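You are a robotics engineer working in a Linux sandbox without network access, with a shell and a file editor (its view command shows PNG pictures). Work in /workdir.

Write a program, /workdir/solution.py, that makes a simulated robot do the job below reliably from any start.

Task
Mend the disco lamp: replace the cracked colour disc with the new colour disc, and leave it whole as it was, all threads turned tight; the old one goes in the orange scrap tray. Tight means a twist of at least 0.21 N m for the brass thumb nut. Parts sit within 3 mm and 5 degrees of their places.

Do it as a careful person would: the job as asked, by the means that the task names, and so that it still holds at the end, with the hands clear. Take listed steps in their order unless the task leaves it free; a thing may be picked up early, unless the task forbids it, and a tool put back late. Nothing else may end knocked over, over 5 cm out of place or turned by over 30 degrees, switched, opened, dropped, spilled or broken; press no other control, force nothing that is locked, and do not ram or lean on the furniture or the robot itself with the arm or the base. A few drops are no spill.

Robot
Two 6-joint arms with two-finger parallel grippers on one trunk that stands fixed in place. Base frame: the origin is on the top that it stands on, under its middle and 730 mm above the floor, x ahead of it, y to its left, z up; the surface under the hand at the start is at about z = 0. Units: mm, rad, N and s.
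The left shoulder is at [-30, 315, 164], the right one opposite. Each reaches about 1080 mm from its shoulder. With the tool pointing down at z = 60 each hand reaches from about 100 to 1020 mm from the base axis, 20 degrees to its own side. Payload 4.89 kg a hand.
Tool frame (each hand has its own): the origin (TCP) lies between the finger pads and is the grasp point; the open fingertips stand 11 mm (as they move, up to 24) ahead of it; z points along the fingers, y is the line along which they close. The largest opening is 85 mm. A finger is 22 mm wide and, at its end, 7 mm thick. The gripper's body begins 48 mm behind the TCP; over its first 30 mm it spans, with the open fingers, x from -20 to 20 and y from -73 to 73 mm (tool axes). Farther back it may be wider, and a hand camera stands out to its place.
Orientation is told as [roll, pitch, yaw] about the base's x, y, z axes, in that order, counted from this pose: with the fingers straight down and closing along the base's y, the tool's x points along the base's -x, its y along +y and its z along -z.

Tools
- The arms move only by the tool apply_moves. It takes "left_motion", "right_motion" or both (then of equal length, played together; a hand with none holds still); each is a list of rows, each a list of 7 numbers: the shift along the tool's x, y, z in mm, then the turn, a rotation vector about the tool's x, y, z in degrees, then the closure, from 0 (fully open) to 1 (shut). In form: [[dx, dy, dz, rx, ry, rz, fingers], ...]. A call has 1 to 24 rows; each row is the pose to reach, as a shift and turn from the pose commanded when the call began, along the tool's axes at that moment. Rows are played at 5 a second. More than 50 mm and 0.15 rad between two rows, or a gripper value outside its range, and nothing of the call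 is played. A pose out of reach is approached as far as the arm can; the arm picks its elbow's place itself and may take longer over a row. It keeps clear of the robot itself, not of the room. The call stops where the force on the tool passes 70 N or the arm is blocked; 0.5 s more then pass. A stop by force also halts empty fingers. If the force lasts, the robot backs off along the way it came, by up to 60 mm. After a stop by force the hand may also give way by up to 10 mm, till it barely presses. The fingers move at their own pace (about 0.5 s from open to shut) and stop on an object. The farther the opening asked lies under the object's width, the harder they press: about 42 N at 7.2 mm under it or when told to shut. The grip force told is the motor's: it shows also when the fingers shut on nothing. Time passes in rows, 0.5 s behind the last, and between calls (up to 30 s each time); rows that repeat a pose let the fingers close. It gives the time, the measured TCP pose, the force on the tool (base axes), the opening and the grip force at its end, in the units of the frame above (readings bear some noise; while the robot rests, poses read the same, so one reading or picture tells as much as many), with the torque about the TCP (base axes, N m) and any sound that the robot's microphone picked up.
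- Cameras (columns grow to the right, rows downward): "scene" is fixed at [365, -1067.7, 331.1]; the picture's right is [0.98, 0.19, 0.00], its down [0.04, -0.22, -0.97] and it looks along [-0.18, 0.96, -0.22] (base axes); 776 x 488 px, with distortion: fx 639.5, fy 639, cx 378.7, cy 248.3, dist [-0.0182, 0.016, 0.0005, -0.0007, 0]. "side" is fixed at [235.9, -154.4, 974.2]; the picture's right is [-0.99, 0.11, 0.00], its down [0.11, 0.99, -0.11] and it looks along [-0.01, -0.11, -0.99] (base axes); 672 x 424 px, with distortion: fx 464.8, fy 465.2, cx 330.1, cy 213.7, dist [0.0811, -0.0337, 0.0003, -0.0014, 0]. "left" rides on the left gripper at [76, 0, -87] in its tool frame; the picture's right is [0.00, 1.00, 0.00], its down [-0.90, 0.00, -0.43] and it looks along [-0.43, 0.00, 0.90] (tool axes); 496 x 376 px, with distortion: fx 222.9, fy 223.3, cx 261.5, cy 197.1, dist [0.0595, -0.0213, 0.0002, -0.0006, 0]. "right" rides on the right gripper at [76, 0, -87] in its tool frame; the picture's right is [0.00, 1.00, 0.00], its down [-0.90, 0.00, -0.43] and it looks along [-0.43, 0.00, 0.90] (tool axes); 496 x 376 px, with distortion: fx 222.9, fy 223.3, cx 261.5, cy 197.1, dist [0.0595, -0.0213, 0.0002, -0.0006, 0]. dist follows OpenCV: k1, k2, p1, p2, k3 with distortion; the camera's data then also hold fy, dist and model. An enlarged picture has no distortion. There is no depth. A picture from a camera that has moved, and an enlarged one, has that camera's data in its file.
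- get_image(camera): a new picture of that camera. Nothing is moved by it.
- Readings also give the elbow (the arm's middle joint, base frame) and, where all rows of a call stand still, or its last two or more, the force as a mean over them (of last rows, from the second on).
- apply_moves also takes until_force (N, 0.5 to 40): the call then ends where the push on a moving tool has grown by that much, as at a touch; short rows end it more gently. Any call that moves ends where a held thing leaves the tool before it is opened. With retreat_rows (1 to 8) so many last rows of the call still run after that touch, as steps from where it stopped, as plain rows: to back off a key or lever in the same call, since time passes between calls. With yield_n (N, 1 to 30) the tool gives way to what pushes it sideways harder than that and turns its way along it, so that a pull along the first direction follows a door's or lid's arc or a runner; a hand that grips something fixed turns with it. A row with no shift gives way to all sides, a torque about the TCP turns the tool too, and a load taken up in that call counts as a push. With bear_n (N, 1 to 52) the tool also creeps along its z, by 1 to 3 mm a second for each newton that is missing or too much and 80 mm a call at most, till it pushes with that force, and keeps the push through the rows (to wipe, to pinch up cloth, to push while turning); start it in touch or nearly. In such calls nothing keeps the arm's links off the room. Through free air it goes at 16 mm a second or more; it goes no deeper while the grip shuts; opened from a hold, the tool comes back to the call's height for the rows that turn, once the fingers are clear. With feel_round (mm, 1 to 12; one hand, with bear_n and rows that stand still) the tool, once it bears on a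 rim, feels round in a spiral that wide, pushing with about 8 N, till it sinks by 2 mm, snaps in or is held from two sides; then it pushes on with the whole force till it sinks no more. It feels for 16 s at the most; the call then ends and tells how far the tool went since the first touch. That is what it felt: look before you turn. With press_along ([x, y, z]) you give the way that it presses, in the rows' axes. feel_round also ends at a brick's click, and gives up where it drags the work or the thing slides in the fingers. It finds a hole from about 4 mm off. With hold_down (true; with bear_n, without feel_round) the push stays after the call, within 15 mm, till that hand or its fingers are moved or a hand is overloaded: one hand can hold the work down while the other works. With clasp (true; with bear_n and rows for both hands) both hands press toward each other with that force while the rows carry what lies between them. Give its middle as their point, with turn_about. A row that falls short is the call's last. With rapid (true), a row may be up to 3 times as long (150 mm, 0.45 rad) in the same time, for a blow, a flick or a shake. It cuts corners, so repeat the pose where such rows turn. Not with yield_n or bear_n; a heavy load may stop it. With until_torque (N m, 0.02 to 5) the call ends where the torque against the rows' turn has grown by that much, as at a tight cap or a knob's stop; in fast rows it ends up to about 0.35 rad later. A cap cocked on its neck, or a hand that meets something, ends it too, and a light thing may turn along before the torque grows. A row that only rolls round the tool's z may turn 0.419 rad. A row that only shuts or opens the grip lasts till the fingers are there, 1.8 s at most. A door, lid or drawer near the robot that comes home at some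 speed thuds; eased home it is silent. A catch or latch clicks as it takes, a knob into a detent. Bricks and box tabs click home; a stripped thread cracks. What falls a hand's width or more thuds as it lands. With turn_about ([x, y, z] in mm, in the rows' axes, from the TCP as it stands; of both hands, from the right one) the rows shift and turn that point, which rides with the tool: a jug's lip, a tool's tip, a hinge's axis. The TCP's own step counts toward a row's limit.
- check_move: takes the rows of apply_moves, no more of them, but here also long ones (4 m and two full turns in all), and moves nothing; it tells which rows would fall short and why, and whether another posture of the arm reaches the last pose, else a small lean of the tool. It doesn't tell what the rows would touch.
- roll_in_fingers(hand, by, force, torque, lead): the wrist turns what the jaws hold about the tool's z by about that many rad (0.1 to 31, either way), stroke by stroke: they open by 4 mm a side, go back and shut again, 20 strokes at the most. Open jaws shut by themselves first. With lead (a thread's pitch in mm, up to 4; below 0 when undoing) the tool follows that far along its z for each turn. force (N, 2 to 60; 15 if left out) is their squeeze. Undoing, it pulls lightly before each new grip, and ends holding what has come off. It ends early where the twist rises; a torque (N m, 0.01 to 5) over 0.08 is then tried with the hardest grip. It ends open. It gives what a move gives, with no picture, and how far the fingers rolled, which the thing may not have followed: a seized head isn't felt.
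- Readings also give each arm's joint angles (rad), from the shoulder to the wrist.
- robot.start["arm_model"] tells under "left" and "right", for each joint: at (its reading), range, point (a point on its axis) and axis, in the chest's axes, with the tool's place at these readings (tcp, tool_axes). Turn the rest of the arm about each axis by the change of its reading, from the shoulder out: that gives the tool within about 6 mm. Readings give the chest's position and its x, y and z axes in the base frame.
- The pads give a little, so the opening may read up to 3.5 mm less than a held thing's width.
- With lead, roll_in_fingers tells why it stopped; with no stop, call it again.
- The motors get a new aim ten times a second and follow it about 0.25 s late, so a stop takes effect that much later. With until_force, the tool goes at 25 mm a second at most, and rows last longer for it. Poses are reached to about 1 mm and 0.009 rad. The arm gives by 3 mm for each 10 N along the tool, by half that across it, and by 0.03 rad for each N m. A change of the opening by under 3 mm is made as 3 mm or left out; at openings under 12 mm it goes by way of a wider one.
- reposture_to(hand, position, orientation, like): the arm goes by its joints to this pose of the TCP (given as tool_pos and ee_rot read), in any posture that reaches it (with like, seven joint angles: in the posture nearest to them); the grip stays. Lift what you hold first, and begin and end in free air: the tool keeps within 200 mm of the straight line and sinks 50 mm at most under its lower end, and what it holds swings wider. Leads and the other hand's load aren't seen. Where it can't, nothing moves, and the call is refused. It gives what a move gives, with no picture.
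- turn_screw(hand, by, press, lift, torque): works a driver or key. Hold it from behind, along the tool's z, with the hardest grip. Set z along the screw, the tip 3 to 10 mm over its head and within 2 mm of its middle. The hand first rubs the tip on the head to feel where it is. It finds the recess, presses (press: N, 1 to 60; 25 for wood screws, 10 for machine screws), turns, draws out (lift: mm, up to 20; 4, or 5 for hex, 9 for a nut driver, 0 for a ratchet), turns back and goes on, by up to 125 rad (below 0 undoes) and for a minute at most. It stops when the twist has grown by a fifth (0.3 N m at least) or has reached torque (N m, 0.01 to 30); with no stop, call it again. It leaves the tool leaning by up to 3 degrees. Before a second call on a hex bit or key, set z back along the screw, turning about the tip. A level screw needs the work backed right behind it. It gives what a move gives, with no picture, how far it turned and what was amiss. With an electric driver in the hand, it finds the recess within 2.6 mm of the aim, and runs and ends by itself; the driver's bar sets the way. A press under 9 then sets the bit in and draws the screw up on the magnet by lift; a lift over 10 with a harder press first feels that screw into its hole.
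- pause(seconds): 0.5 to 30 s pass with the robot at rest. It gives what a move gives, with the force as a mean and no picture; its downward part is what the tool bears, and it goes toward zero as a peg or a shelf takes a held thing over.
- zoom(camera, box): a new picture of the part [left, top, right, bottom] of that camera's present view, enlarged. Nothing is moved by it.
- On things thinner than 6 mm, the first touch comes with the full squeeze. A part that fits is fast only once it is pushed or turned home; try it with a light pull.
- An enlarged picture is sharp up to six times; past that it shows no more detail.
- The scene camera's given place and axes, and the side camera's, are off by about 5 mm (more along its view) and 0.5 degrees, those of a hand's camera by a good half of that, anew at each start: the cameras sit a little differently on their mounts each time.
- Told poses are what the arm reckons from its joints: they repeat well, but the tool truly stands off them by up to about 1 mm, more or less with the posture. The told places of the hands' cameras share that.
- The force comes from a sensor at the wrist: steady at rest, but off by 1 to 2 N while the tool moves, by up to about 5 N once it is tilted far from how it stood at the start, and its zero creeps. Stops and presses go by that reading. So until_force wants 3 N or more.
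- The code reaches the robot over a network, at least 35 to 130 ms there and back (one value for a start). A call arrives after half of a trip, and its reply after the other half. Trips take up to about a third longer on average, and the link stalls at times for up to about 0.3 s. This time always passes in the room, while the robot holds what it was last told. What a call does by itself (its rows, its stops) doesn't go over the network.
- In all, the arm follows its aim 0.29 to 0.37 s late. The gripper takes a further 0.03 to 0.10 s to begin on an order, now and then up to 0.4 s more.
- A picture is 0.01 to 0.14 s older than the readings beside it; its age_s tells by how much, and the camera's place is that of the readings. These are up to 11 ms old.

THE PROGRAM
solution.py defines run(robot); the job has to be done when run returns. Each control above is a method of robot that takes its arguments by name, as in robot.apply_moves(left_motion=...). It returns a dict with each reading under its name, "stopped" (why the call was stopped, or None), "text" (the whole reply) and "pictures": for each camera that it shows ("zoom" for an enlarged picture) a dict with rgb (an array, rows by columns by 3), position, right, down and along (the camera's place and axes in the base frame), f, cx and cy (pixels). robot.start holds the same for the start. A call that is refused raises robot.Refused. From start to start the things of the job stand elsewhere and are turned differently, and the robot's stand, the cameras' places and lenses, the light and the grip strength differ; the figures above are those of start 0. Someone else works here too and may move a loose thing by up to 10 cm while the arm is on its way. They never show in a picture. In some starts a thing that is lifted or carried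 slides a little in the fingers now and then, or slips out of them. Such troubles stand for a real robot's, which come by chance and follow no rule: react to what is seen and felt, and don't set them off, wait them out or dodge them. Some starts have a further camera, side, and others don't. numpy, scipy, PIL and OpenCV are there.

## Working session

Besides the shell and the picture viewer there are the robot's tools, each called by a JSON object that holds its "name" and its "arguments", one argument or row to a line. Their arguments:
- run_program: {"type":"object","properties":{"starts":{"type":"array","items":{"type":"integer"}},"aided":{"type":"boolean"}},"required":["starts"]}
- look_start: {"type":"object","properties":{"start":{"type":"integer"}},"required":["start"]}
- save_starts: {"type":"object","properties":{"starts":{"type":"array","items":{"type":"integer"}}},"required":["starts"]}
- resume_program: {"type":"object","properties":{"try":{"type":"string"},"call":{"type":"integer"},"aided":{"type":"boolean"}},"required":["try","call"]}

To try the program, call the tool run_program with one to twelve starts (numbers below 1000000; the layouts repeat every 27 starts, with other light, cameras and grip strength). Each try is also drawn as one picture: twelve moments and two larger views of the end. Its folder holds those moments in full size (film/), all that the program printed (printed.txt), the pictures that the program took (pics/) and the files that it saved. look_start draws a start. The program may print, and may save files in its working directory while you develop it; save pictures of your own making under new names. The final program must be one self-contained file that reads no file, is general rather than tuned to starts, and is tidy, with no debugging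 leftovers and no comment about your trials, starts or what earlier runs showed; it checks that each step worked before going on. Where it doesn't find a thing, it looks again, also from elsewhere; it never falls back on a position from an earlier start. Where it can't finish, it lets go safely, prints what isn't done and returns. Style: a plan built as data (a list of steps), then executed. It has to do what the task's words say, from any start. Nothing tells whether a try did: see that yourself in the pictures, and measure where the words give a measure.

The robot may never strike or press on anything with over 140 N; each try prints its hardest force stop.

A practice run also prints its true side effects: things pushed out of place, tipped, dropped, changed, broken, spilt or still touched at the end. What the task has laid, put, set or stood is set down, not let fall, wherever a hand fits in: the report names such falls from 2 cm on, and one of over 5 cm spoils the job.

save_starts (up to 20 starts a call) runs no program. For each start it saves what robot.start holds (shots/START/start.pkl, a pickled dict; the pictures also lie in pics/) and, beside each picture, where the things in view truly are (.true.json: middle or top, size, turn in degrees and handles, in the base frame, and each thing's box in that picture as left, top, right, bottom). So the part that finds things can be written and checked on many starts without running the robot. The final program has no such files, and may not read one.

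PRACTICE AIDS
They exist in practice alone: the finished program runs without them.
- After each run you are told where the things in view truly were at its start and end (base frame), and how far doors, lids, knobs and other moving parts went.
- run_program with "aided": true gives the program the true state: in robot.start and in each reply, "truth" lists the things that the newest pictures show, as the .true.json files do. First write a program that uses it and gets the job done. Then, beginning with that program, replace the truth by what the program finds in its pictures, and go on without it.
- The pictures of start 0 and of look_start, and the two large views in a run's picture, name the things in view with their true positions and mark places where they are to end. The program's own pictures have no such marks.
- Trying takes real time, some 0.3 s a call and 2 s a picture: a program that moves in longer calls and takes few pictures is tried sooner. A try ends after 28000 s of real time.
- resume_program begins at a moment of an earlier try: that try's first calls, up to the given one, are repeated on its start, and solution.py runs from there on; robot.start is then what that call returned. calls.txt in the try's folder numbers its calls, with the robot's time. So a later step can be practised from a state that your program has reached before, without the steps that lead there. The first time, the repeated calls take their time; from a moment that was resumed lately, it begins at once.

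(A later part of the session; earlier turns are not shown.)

View /workdir/pics/m1.png

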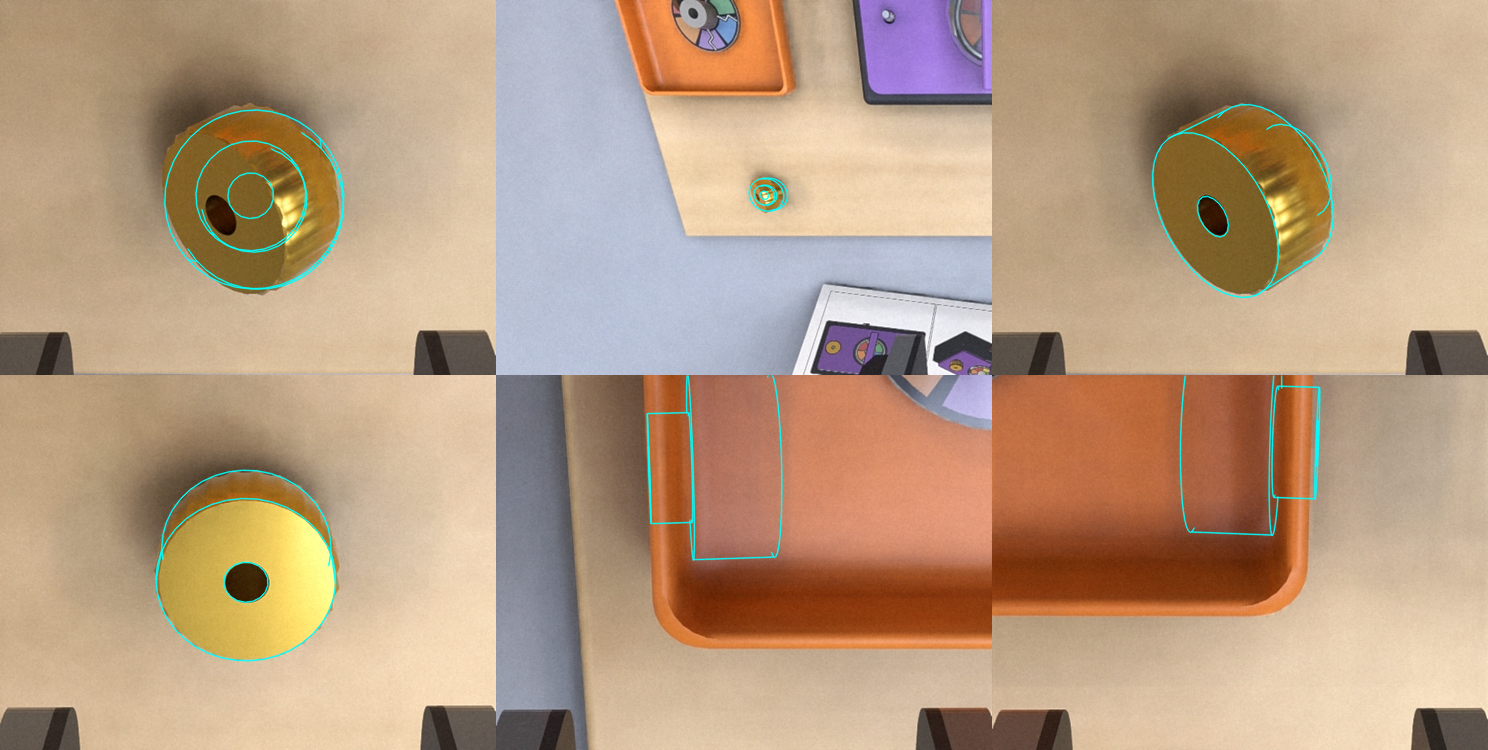

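```bash
cd /workdir && ls && ls dev && cat build.sh && cat dev/part1.py
```

```text
build.sh
dev
last.sh
lm.py
montage.py
pics
runs
shots
show.py
solution.py
start0
tools_summary.py
e1.py
e2.py
e3.py
e4.py
e5.py
e6.py
e7.py
e8.py
e9.py
hook.py
keys.py
lib.py
lib2.py
part1.py
part1_v1.py
part2.py
part2_v1.py
rings.py
see.py
sol.py
t1.py
t10.py
t11.py
t12.py
t2.py
t3.py
t4.py
t5.py
t6.py
t7.py
t8.py
t9.py
vis0.py
x1.py
#!/bin/bash
# build.sh [dev]
cd /workdir; cat dev/part1.py dev/part2.py > dev/sol.py
if [ "$1" = dev ]; then cat dev/sol.py dev/hook.py $2 > solution.py; else cp dev/sol.py solution.py; fi
python3 -c "import ast,sys; ast.parse(open('solution.py').read())" && wc -l solution.py
"""Mends the disco lamp: takes it apart down to the cracked disc, scraps that and builds it up with the new one.

Lengths are in mm and angles in degrees. The lamp's own frame has its origin on the table under the spindle,
x through the two studs and y away from the robot.
"""
from collections import namedtuple
from dataclasses import dataclass
from functools import cached_property

import cv2
import numpy as np
from scipy.optimize import least_squares
from scipy.spatial.transform import Rotation

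PLAN = [
    ("find_lamp",),
    ("calibrate",),
    ("unscrew", "right nut"),
    ("set_aside", "right nut"),
    ("unscrew", "left nut"),
    ("set_aside", "left nut"),
    ("set_aside", "guard"),
    ("set_aside", "dome"),
    ("set_aside", "cap"),
    ("scrap", "cracked disc"),
    ("fit", "new disc"),
    ("fit", "cap"),
    ("fit", "dome"),
    ("fit", "guard"),
    ("fit", "left nut"),
    ("tighten", "left nut"),
    ("fit", "right nut"),
    ("tighten", "right nut"),
    ("scrap", "cracked disc"),
    ("inspect",),
]
TRIES = 5

UP = np.array([0.0, 0.0, 1.0])
DOWN = np.diag([-1.0, 1.0, -1.0])       # the tool's axes at roll, pitch and yaw 0
ALL, NEAR = (0, 360), (-60, 60)


@dataclass(frozen=True)
class Kind:
    """A sort of part. Its heights count from its top, which is the face that the camera measures."""

    rings: tuple        # its round edges: radius, depth under the top, arc that shows (0 is the camera's side)
    pieces: tuple       # its cylinders and bores, the widest first: radius, depths of the upper and the lower end
    bulk: tuple         # its blocks, the widest first: half length, half width, rounding, height
    foot: float         # depth of its foot
    seat: float         # height of its top on the whole lamp
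    grip: float         # height of the TCP when it is held
    opening: float      # opening that passes over it
    squeeze: float      # opening asked to hold it
    width: float        # opening read while it is held
    oval: float = 0     # share by which the grip narrows it
    proud: float = 0    # how far over its seat it rests before it is screwed down
    press: float = 0    # force (N) that snaps it home


NUT = Kind(rings=((3.33, 0, ALL), (13.2, 0, ALL)),
           pieces=((13.5, 0, 12), (8, 12, 18), (3.33, 0, 18)), bulk=((0, 0, 14, 0),),
           foot=18, seat=83, grip=14, opening=37, squeeze=18, width=27, proud=6)
GUARD = Kind(rings=((4, 0, ALL),),
             pieces=(), bulk=((86, 46, 0, 0), (7, 46, 0, 74)),
             foot=4, seat=65, grip=82, opening=32, squeeze=0, width=14)
DOME = Kind(rings=((36, 0, ALL), (26.6, 0, ALL)),
            pieces=((36, 0, 7.2), (28, -30, 7.2)), bulk=((0, 0, 36, 0), (0, 0, 30, 55)),
            foot=7.2, seat=61.2, grip=25, opening=82, squeeze=50, width=56.5, oval=0.032)
CAP = Kind(rings=((6, 0, ALL), (7.5, 1.55, ALL), (7.5, 16, NEAR)),
           pieces=((7.5, 1.55, 16), (6, 0, 8), (3.2, 8, 16)), bulk=((0, 0, 8, 0),),
           foot=16, seat=96.8, grip=11, opening=30, squeeze=0, width=15, press=20)
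DISC = Kind(rings=((3.4, 0, ALL), (9, 0, ALL), (23.5, 14.85, ALL), (22.25, 14.8, ALL)),
            pieces=((23.5, 14.85, 18), (9, 0, 14.85), (3.4, 0, 18)), bulk=((0, 0, 24, 0),),
            foot=18, seat=80.3, grip=12, opening=30, squeeze=0, width=17.4)

STUD_RINGS = ((2, 0, ALL),)
STUD_X, STUD_TOP, SPINDLE_TOP = 68, 77, 91
HOUSING, TRAY, BOARD = (95, 55, 54), (55, 55, 31), (280, 120, 9)    # half length, half width, height
TRAY_FLOOR = 13

# Each part's kind, its x on the lamp, and where beside the lamp it is best set aside.
PARTS = {
    "right nut": (NUT, STUD_X, (195, 125)),
    "left nut": (NUT, -STUD_X, (-150, 140)),
    "guard": (GUARD, 0, (-20, 116)),
    "dome": (DOME, 0, (122, 118)),
    "cap": (CAP, 0, (250, 125)),
    "cracked disc": (DISC, 0, (-220, 130)),
    "new disc": (DISC, 0, (-160, 80)),
}

HOVER = 60          # height over a grip from which the hand looks, and at which a lifted part is free
PINCH = 18          # how far ahead of the TCP the pads hold a part
SEEN, KNOWN, CLEAR = 0.42, 0.62, 0.85   # shares of its edges that show a part: where expected, elsewhere, exactly
FULL = 85           # the largest opening
STROKE = 166        # the wrist rolls this far to either side
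PITCH = 1.0
TIGHT = 0.38        # twist (N m) to which the nuts are turned, safely over the 0.21 asked


class Mishap(Exception):
    """A step did not work."""


# Geometry

def unit(v):
    return np.asarray(v, float) / np.linalg.norm(v)


def about(axis, degrees):
    return Rotation.from_euler(axis, degrees, degrees=True).as_matrix()


def swing(a, b):
    """The least rotation that takes direction a to direction b."""
    n = np.cross(a, b)
    size = np.linalg.norm(n)
    return Rotation.from_rotvec(n / max(size, 1e-12) * np.arctan2(size, a @ b)).as_matrix()


def angle(a, b):
    return np.degrees(np.arctan2(np.linalg.norm(np.cross(a, b)), a @ b))


def apart(a, b):
    """The distance seen from above."""
    return np.linalg.norm((a - b)[..., :2], axis=-1)


def heading(v):
    return np.degrees(np.arctan2(v[1], v[0]))


def facing(yaw):
    """The tool's axes when it points down at a thing with this yaw and closes along that thing's x."""
    return about("z", yaw + 90) @ DOWN


def grid(middle, axes, half, step):
    """A square of points about middle, along the first two of the axes."""
    line = np.arange(-round(half / step), round(half / step) + 1) * step
    return middle + line[None, :, None] * axes[:, 0] + line[:, None, None] * axes[:, 1]


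def between(start, end, step):
    """Evenly spaced poses (position, axes) that lead from start to end."""
    turn = Rotation.from_matrix(start[1].T @ end[1]).as_rotvec()
    count = max(1, int(np.ceil(max(np.linalg.norm(end[0] - start[0]) / step, np.linalg.norm(turn) / 0.14))))
    return [(start[0] + share * (end[0] - start[0]), start[1] @ Rotation.from_rotvec(share * turn).as_matrix())
            for share in np.arange(1, count + 1) / count]


@dataclass
class Block:
    """An upright box with rounded corners, placed by the middle of its top."""

    top: np.ndarray
    yaw: float
    half: tuple
    rounding: float = 0

    def at(self, x, y, z):
        """A point given from the table under the block's middle."""
        return self.top * [1, 1, 0] + about("z", self.yaw) @ [x, y, z]

    def outside(self, points):
        """How far the points lie outside it, seen from above; below 0 inside."""
        over = abs(((points - self.top) @ about("z", self.yaw))[..., :2]) - self.half
        return np.linalg.norm(np.maximum(over, 0), axis=-1) + np.minimum(over.max(-1), 0) - self.rounding


def headroom(points, blocks, margin):
    """The least height of the points over the blocks that they come within margin of."""
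    return min((np.min(points[block.outside(points) < margin, 2] - block.top[2], initial=np.inf)
                for block in blocks), default=np.inf)


# Seeing

Fit = namedtuple("Fit", "top axis share")


class View:
    """A picture with its camera; fix is the camera's mounting error (shift and turn)."""

    def __init__(self, picture, fix=np.zeros(6)):
        self.picture = picture
        self.focal = np.array([picture["f"], picture.get("fy", picture["f"])])
        self.middle = np.array([picture["cx"], picture["cy"]])
        self.dist = picture.get("dist", [0] * 5)
        axes = Rotation.from_matrix(np.column_stack([picture[k] for k in ("right", "down", "along")]))
        self.place = picture["position"] + axes.apply(fix[:3])
        self.axes = (axes * Rotation.from_rotvec(fix[3:])).as_matrix()

    def scale(self, point):
        """Pixels to a mm at the point."""
        return self.focal[0] / max((point - self.place) @ self.axes[:, 2], 1)

    def pixel(self, points):
        q = (points - self.place) @ self.axes
        x, y = (np.clip(q[..., i] / np.maximum(q[..., 2], 1e-3), -1.6, 1.6) for i in (0, 1))
        k1, k2, p1, p2, k3 = self.dist
        r = x * x + y * y
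        grow = 1 + r * (k1 + r * (k2 + r * k3))
        bent = [x * grow + 2 * p1 * x * y + p2 * (r + 2 * x * x), y * grow + p1 * (r + 2 * y * y) + 2 * p2 * x * y]
        return np.stack(bent, -1) * self.focal + self.middle

    def sample(self, image, points, border=cv2.BORDER_REPLICATE):
        return cv2.remap(image, self.pixel(points).astype(np.float32), None, cv2.INTER_LINEAR, borderMode=border)

    @cached_property
    def tones(self):
        """The picture on a scale that shows edges in shade as well as in light."""
        return cv2.GaussianBlur(np.log(self.picture["rgb"].astype(np.float32) + 25), (0, 0), 1.0)

    def colour(self, name):
        """How much, from 0 to 1, each pixel has a colour."""
        rgb = cv2.GaussianBlur(self.picture["rgb"].astype(np.float32) / 255, (0, 0), 0.7)
        hue, strength, light = cv2.split(cv2.cvtColor(rgb, cv2.COLOR_RGB2HSV))
        if name == "lamp":
            return np.maximum(np.clip((0.7 - light) / 0.3, 0, 1), self.colour("purple"))
        middle, spread, full = {"purple": (270, 25, 0.3), "orange": (25, 18, 0.65), "wood": (40, 35, 0.15)}[name]
        near = np.exp(-(((hue - middle + 180) % 360 - 180) / spread) ** 2)
        return near * np.clip(strength / full, 0, 1) ** 2 * np.clip(light / 0.3, 0, 1)


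def find_block(views, colour, layers, middle, reach, yaws, step=2):
    """Where level rectangles (half length, half width, height) stand out best in a colour: block and contrast."""
    rim = 12
    size = np.hypot(*layers[0][:2]) + 2 * rim
    patch, n = grid(np.zeros(3), np.eye(3), size, step), round(size / step)
    score = 0
    for length, width, height in layers:
        points = grid(middle * [1, 1, 0] + height * UP, np.eye(3), reach + n * step, step)
        flat = sum(view.sample(view.colour(colour), points, cv2.BORDER_CONSTANT) for view in views)
        maps = []
        for yaw in yaws:
            outside = Block(np.zeros(3), yaw, (length, width)).outside(patch)
            inside, around = (outside < 0) & (outside > -3 * rim), (outside >= 0) & (outside < rim)
            maps.append(cv2.filter2D(flat, -1, inside / inside.sum() - around / around.sum())[n:-n, n:-n])
        score = score + np.array(maps) / len(layers)
    k, i, j = np.unravel_index(score.argmax(), score.shape)
    return Block(points[n + i, n + j] * [1, 1, 0] + layers[0][2] * UP, yaws[k], layers[0][:2]), score.max()


def spokes(view, top, axis, arc):
    """Directions round the axis, over an arc counted from the camera's side."""
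    side = unit(np.cross(axis, view.place - top))
    angles = np.radians(np.arange(arc[0] + 2.5, arc[1], 5))[:, None]
    return np.cos(angles) * np.cross(side, axis) + np.sin(angles) * side


def slopes(view, points):
    """The picture laid on a grid of points, as the products xx, xy and yy of its slopes."""
    flat = cv2.GaussianBlur(view.sample(view.tones, points), (0, 0), 1.0)
    gx, gy = cv2.Sobel(flat, -1, 1, 0), cv2.Sobel(flat, -1, 0, 1)
    return np.array([gx * gx, gx * gy, gy * gy]).sum(3)


def edge_score(xx, xy, yy, x, y):
    """How clearly, from 0 to 1, an edge runs across the direction (x, y)."""
    across = np.sqrt(abs(xx * x * x + 2 * xy * x * y + yy * y * y))
    along = np.sqrt(abs(xx + yy - across * across))
    return np.maximum(across - along, 0) / (across + 0.3)


def ring_scores(view, rings, top, axis, reach, step, warp=np.eye(3)):
    """Places within reach of top, and how well the picture's edges follow the rings at each."""
    axes, n = swing(UP, axis), round(reach / step)
    score = np.zeros((2 * n + 1, 2 * n + 1))
    for radius, under, arc in rings:
        flat = slopes(view, grid(top - under * axis, warp @ axes, reach + radius + 2 * step, step))
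        for x, y, _ in spokes(view, top, axis, arc)[::2] @ axes:
            i, j = (flat.shape[1] // 2 - n + round(radius * d / step) for d in (y, x))
            score += edge_score(*flat[:, i:i + 2 * n + 1, j:j + 2 * n + 1], x, y)
    return grid(top, warp @ axes, reach, step).reshape(-1, 3), score.ravel()


def fit_rings(view, rings, top, axis, loose, warp):
    """Draw coaxial rings onto the edges next to them; if loose, their height and tilt give as well."""
    axes, scale = swing(UP, axis), view.scale(top)
    ways = [spokes(view, top, axis, arc) for _, _, arc in rings]
    shape = np.vstack([radius * way @ warp - under * axis for (radius, under, _), way in zip(rings, ways)])
    tangents = np.cross(axis, np.vstack(ways))
    near = max(0.18, 0.8 / scale)

    def pose(x):
        tilt = Rotation.from_rotvec(axes[:, :2] @ x[3:] * 4 * loose, degrees=True)
        return top + axes @ (x[:3] * [1, 1, 3 * loose]), tilt.as_matrix()

    def outline(x, shift=0):
        place, turn = pose(x)
        return view.pixel(place + (shape + shift) @ turn.T)

    def misses(x):
        return clear * np.sum((outline(x) - edges) * normal, axis=1) / scale

    x = np.zeros(5)
    for span in (0.8, 0.6, 0.5, 0.4, 0.3):
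        at = outline(x)
        normal = (outline(x, 0.1 * tangents) - at)[:, ::-1] * [1, -1]
        normal /= np.linalg.norm(normal, axis=1, keepdims=True) + 1e-9
        offsets = np.linspace(-1, 1, 41) * max(span * scale, 3)
        line = at[:, None] + offsets[:, None] * normal[:, None]
        ahead, behind = (cv2.remap(view.tones, (line + s * normal[:, None]).astype(np.float32), None, cv2.INTER_CUBIC,
                                   borderMode=cv2.BORDER_REPLICATE) for s in (1, -1))
        slope = np.linalg.norm(ahead - behind, axis=2)
        best = slope.argmax(1)
        edges = at + offsets[best, None] * normal
        clear = (best > 0) & (best < 40) & (slope.max(1) > 0.02)
        x = least_squares(lambda x: np.r_[misses(x), x[2:] * near], x, loss="cauchy", f_scale=max(near, span / 4)).x
    place, turn = pose(x)
    met = np.split(clear & (abs(misses(x)) < near), np.cumsum([len(way) for way in ways])[:-1])
    return Fit(place, turn @ axis, 1 / np.mean([1 / max(ring.mean(), 0.01) for ring in met]))


def find_rings(view, rings, guesses, reach, warp=np.eye(3)):
    """The best fit within reach of a guess (top, axis). With a single guess, its height and tilt are kept."""
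    hits = []
    for top, axis in guesses:
        places, score = ring_scores(view, rings, top, axis, reach, min(0.4, rings[0][0] / 10), warp)
        hits.append((score.max(), places[score.argmax()], axis))
    hits.sort(key=lambda hit: -hit[0])
    fits = [fit_rings(view, rings, top, axis, len(guesses) > 1, warp) for _, top, axis in hits[:4]]
    return max(fits, key=lambda fit: fit.share)


def measure(view, rings, top, axis, others, reach, warp=np.eye(3)):
    """Fit rings at the height and tilt expected, unless the picture speaks for those of another guess."""
    kept = find_rings(view, rings, [(top, axis)], reach, warp)
    if kept.share >= CLEAR:
        return kept
    free = find_rings(view, rings, others, reach, warp)
    if kept.share >= free.share or (np.linalg.norm(free.top - kept.top) < 1.5 and angle(free.axis, kept.axis) < 2):
        return kept._replace(share=max(kept.share, free.share))
    return free


def contour(pieces, eye):
    """The short strokes (start, end) of a round part's rims and flanks that show from a point in its own frame."""
    lines = []
    for radius, upper, lower in pieces:
        turns = np.linspace(0, 2 * np.pi, int(12 + 2 * radius))
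        rim = radius * np.c_[np.cos(turns), np.sin(turns), 0 * turns]
        flank, depths = radius * unit(np.cross(eye, UP)), np.linspace(upper, lower, int((lower - upper) / 2) + 2)
        lines += [rim - upper * UP, rim - lower * UP] + [side * flank - depths[:, None] * UP for side in (1, -1)]
    strokes = np.concatenate([np.stack([line[:-1], line[1:]], 1) for line in lines])
    rays = strokes.mean(1)[:, None] + np.geomspace(0.5, 4 * pieces[0][0], 24)[:, None] * unit(eye)
    out, depth = np.hypot(rays[..., 0], rays[..., 1]), -rays[..., 2]
    hidden = [(out < radius - 0.3) & (depth > upper + 0.1) & (depth < lower - 0.1) for radius, upper, lower in pieces]
    return strokes[~np.any(hidden, axis=(0, 2))]


def find_fallen(views, pieces, ground, reach):
    """How a round part lies, at whatever tilt, within reach of a point on the ground."""
    size, step = pieces[0][0], 0.35 + pieces[0][0] / 60
    middle, sunk = ground + 0.8 * size * UP, np.mean(pieces[0][1:])
    n, half = round(reach / step), round((reach + 2.2 * size) / step)
    ways = np.arange(12) * np.pi / 12
    windows = []
    for view in views:
        flat = slopes(view, grid(middle, np.eye(3), half * step, step))
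        maps = [cv2.blur(cv2.dilate(edge_score(*flat, np.cos(way), np.sin(way)), None), (3, 3)) for way in ways]
        windows.append(np.lib.stride_tricks.sliding_window_view(np.array(maps), (2 * n + 1, 2 * n + 1), (1, 2)))

    def trial(tilt, turn):
        axes = about("yz", [tilt, turn])
        axis = axes[:, 2]
        drop = max(radius * np.hypot(*axis[:2]) + depth * axis[2] for radius, *ends in pieces for depth in ends)
        top = ground + sunk * axis * [1, 1, 0] + drop * UP
        met = total = 0
        for view, window in zip(views, windows):
            rays = top + contour(pieces, (view.place - top) @ axes) @ axes.T - view.place
            flat = (view.place - middle + rays * (middle - view.place)[2] / rays[..., 2:])[..., :2] / step
            (dx, dy), (j, i) = (flat[:, 1] - flat[:, 0]).T, np.rint(flat.mean(1)).astype(int).T + half - n
            way = np.rint(np.arctan2(dx, -dy) / ways[1]).astype(int) % 12
            met = met + np.tensordot(np.hypot(dx, dy), window[way, i, j], 1)
            total += np.hypot(dx, dy).sum()
        i, j = np.unravel_index(met.argmax(), met.shape)
        return met.max() - 0.3 * total, tilt, turn, Fit(top + step * np.r_[j - n, i - n, 0], axis, met.max() / total)

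    rough = [trial(tilt, turn) for tilt in range(0, 181, 15)
             for turn in np.linspace(0, 360, round(24 * np.sin(np.radians(tilt))) or 1, endpoint=False)]
    rough.sort(key=lambda hit: -hit[0])
    fine = [trial(tilt + a, turn + b) for _, tilt, turn, _ in rough[:6] for a in (-5, 0, 5) for b in (-6, 0, 6)]
    return max(fine, key=lambda hit: hit[0])[3]
```

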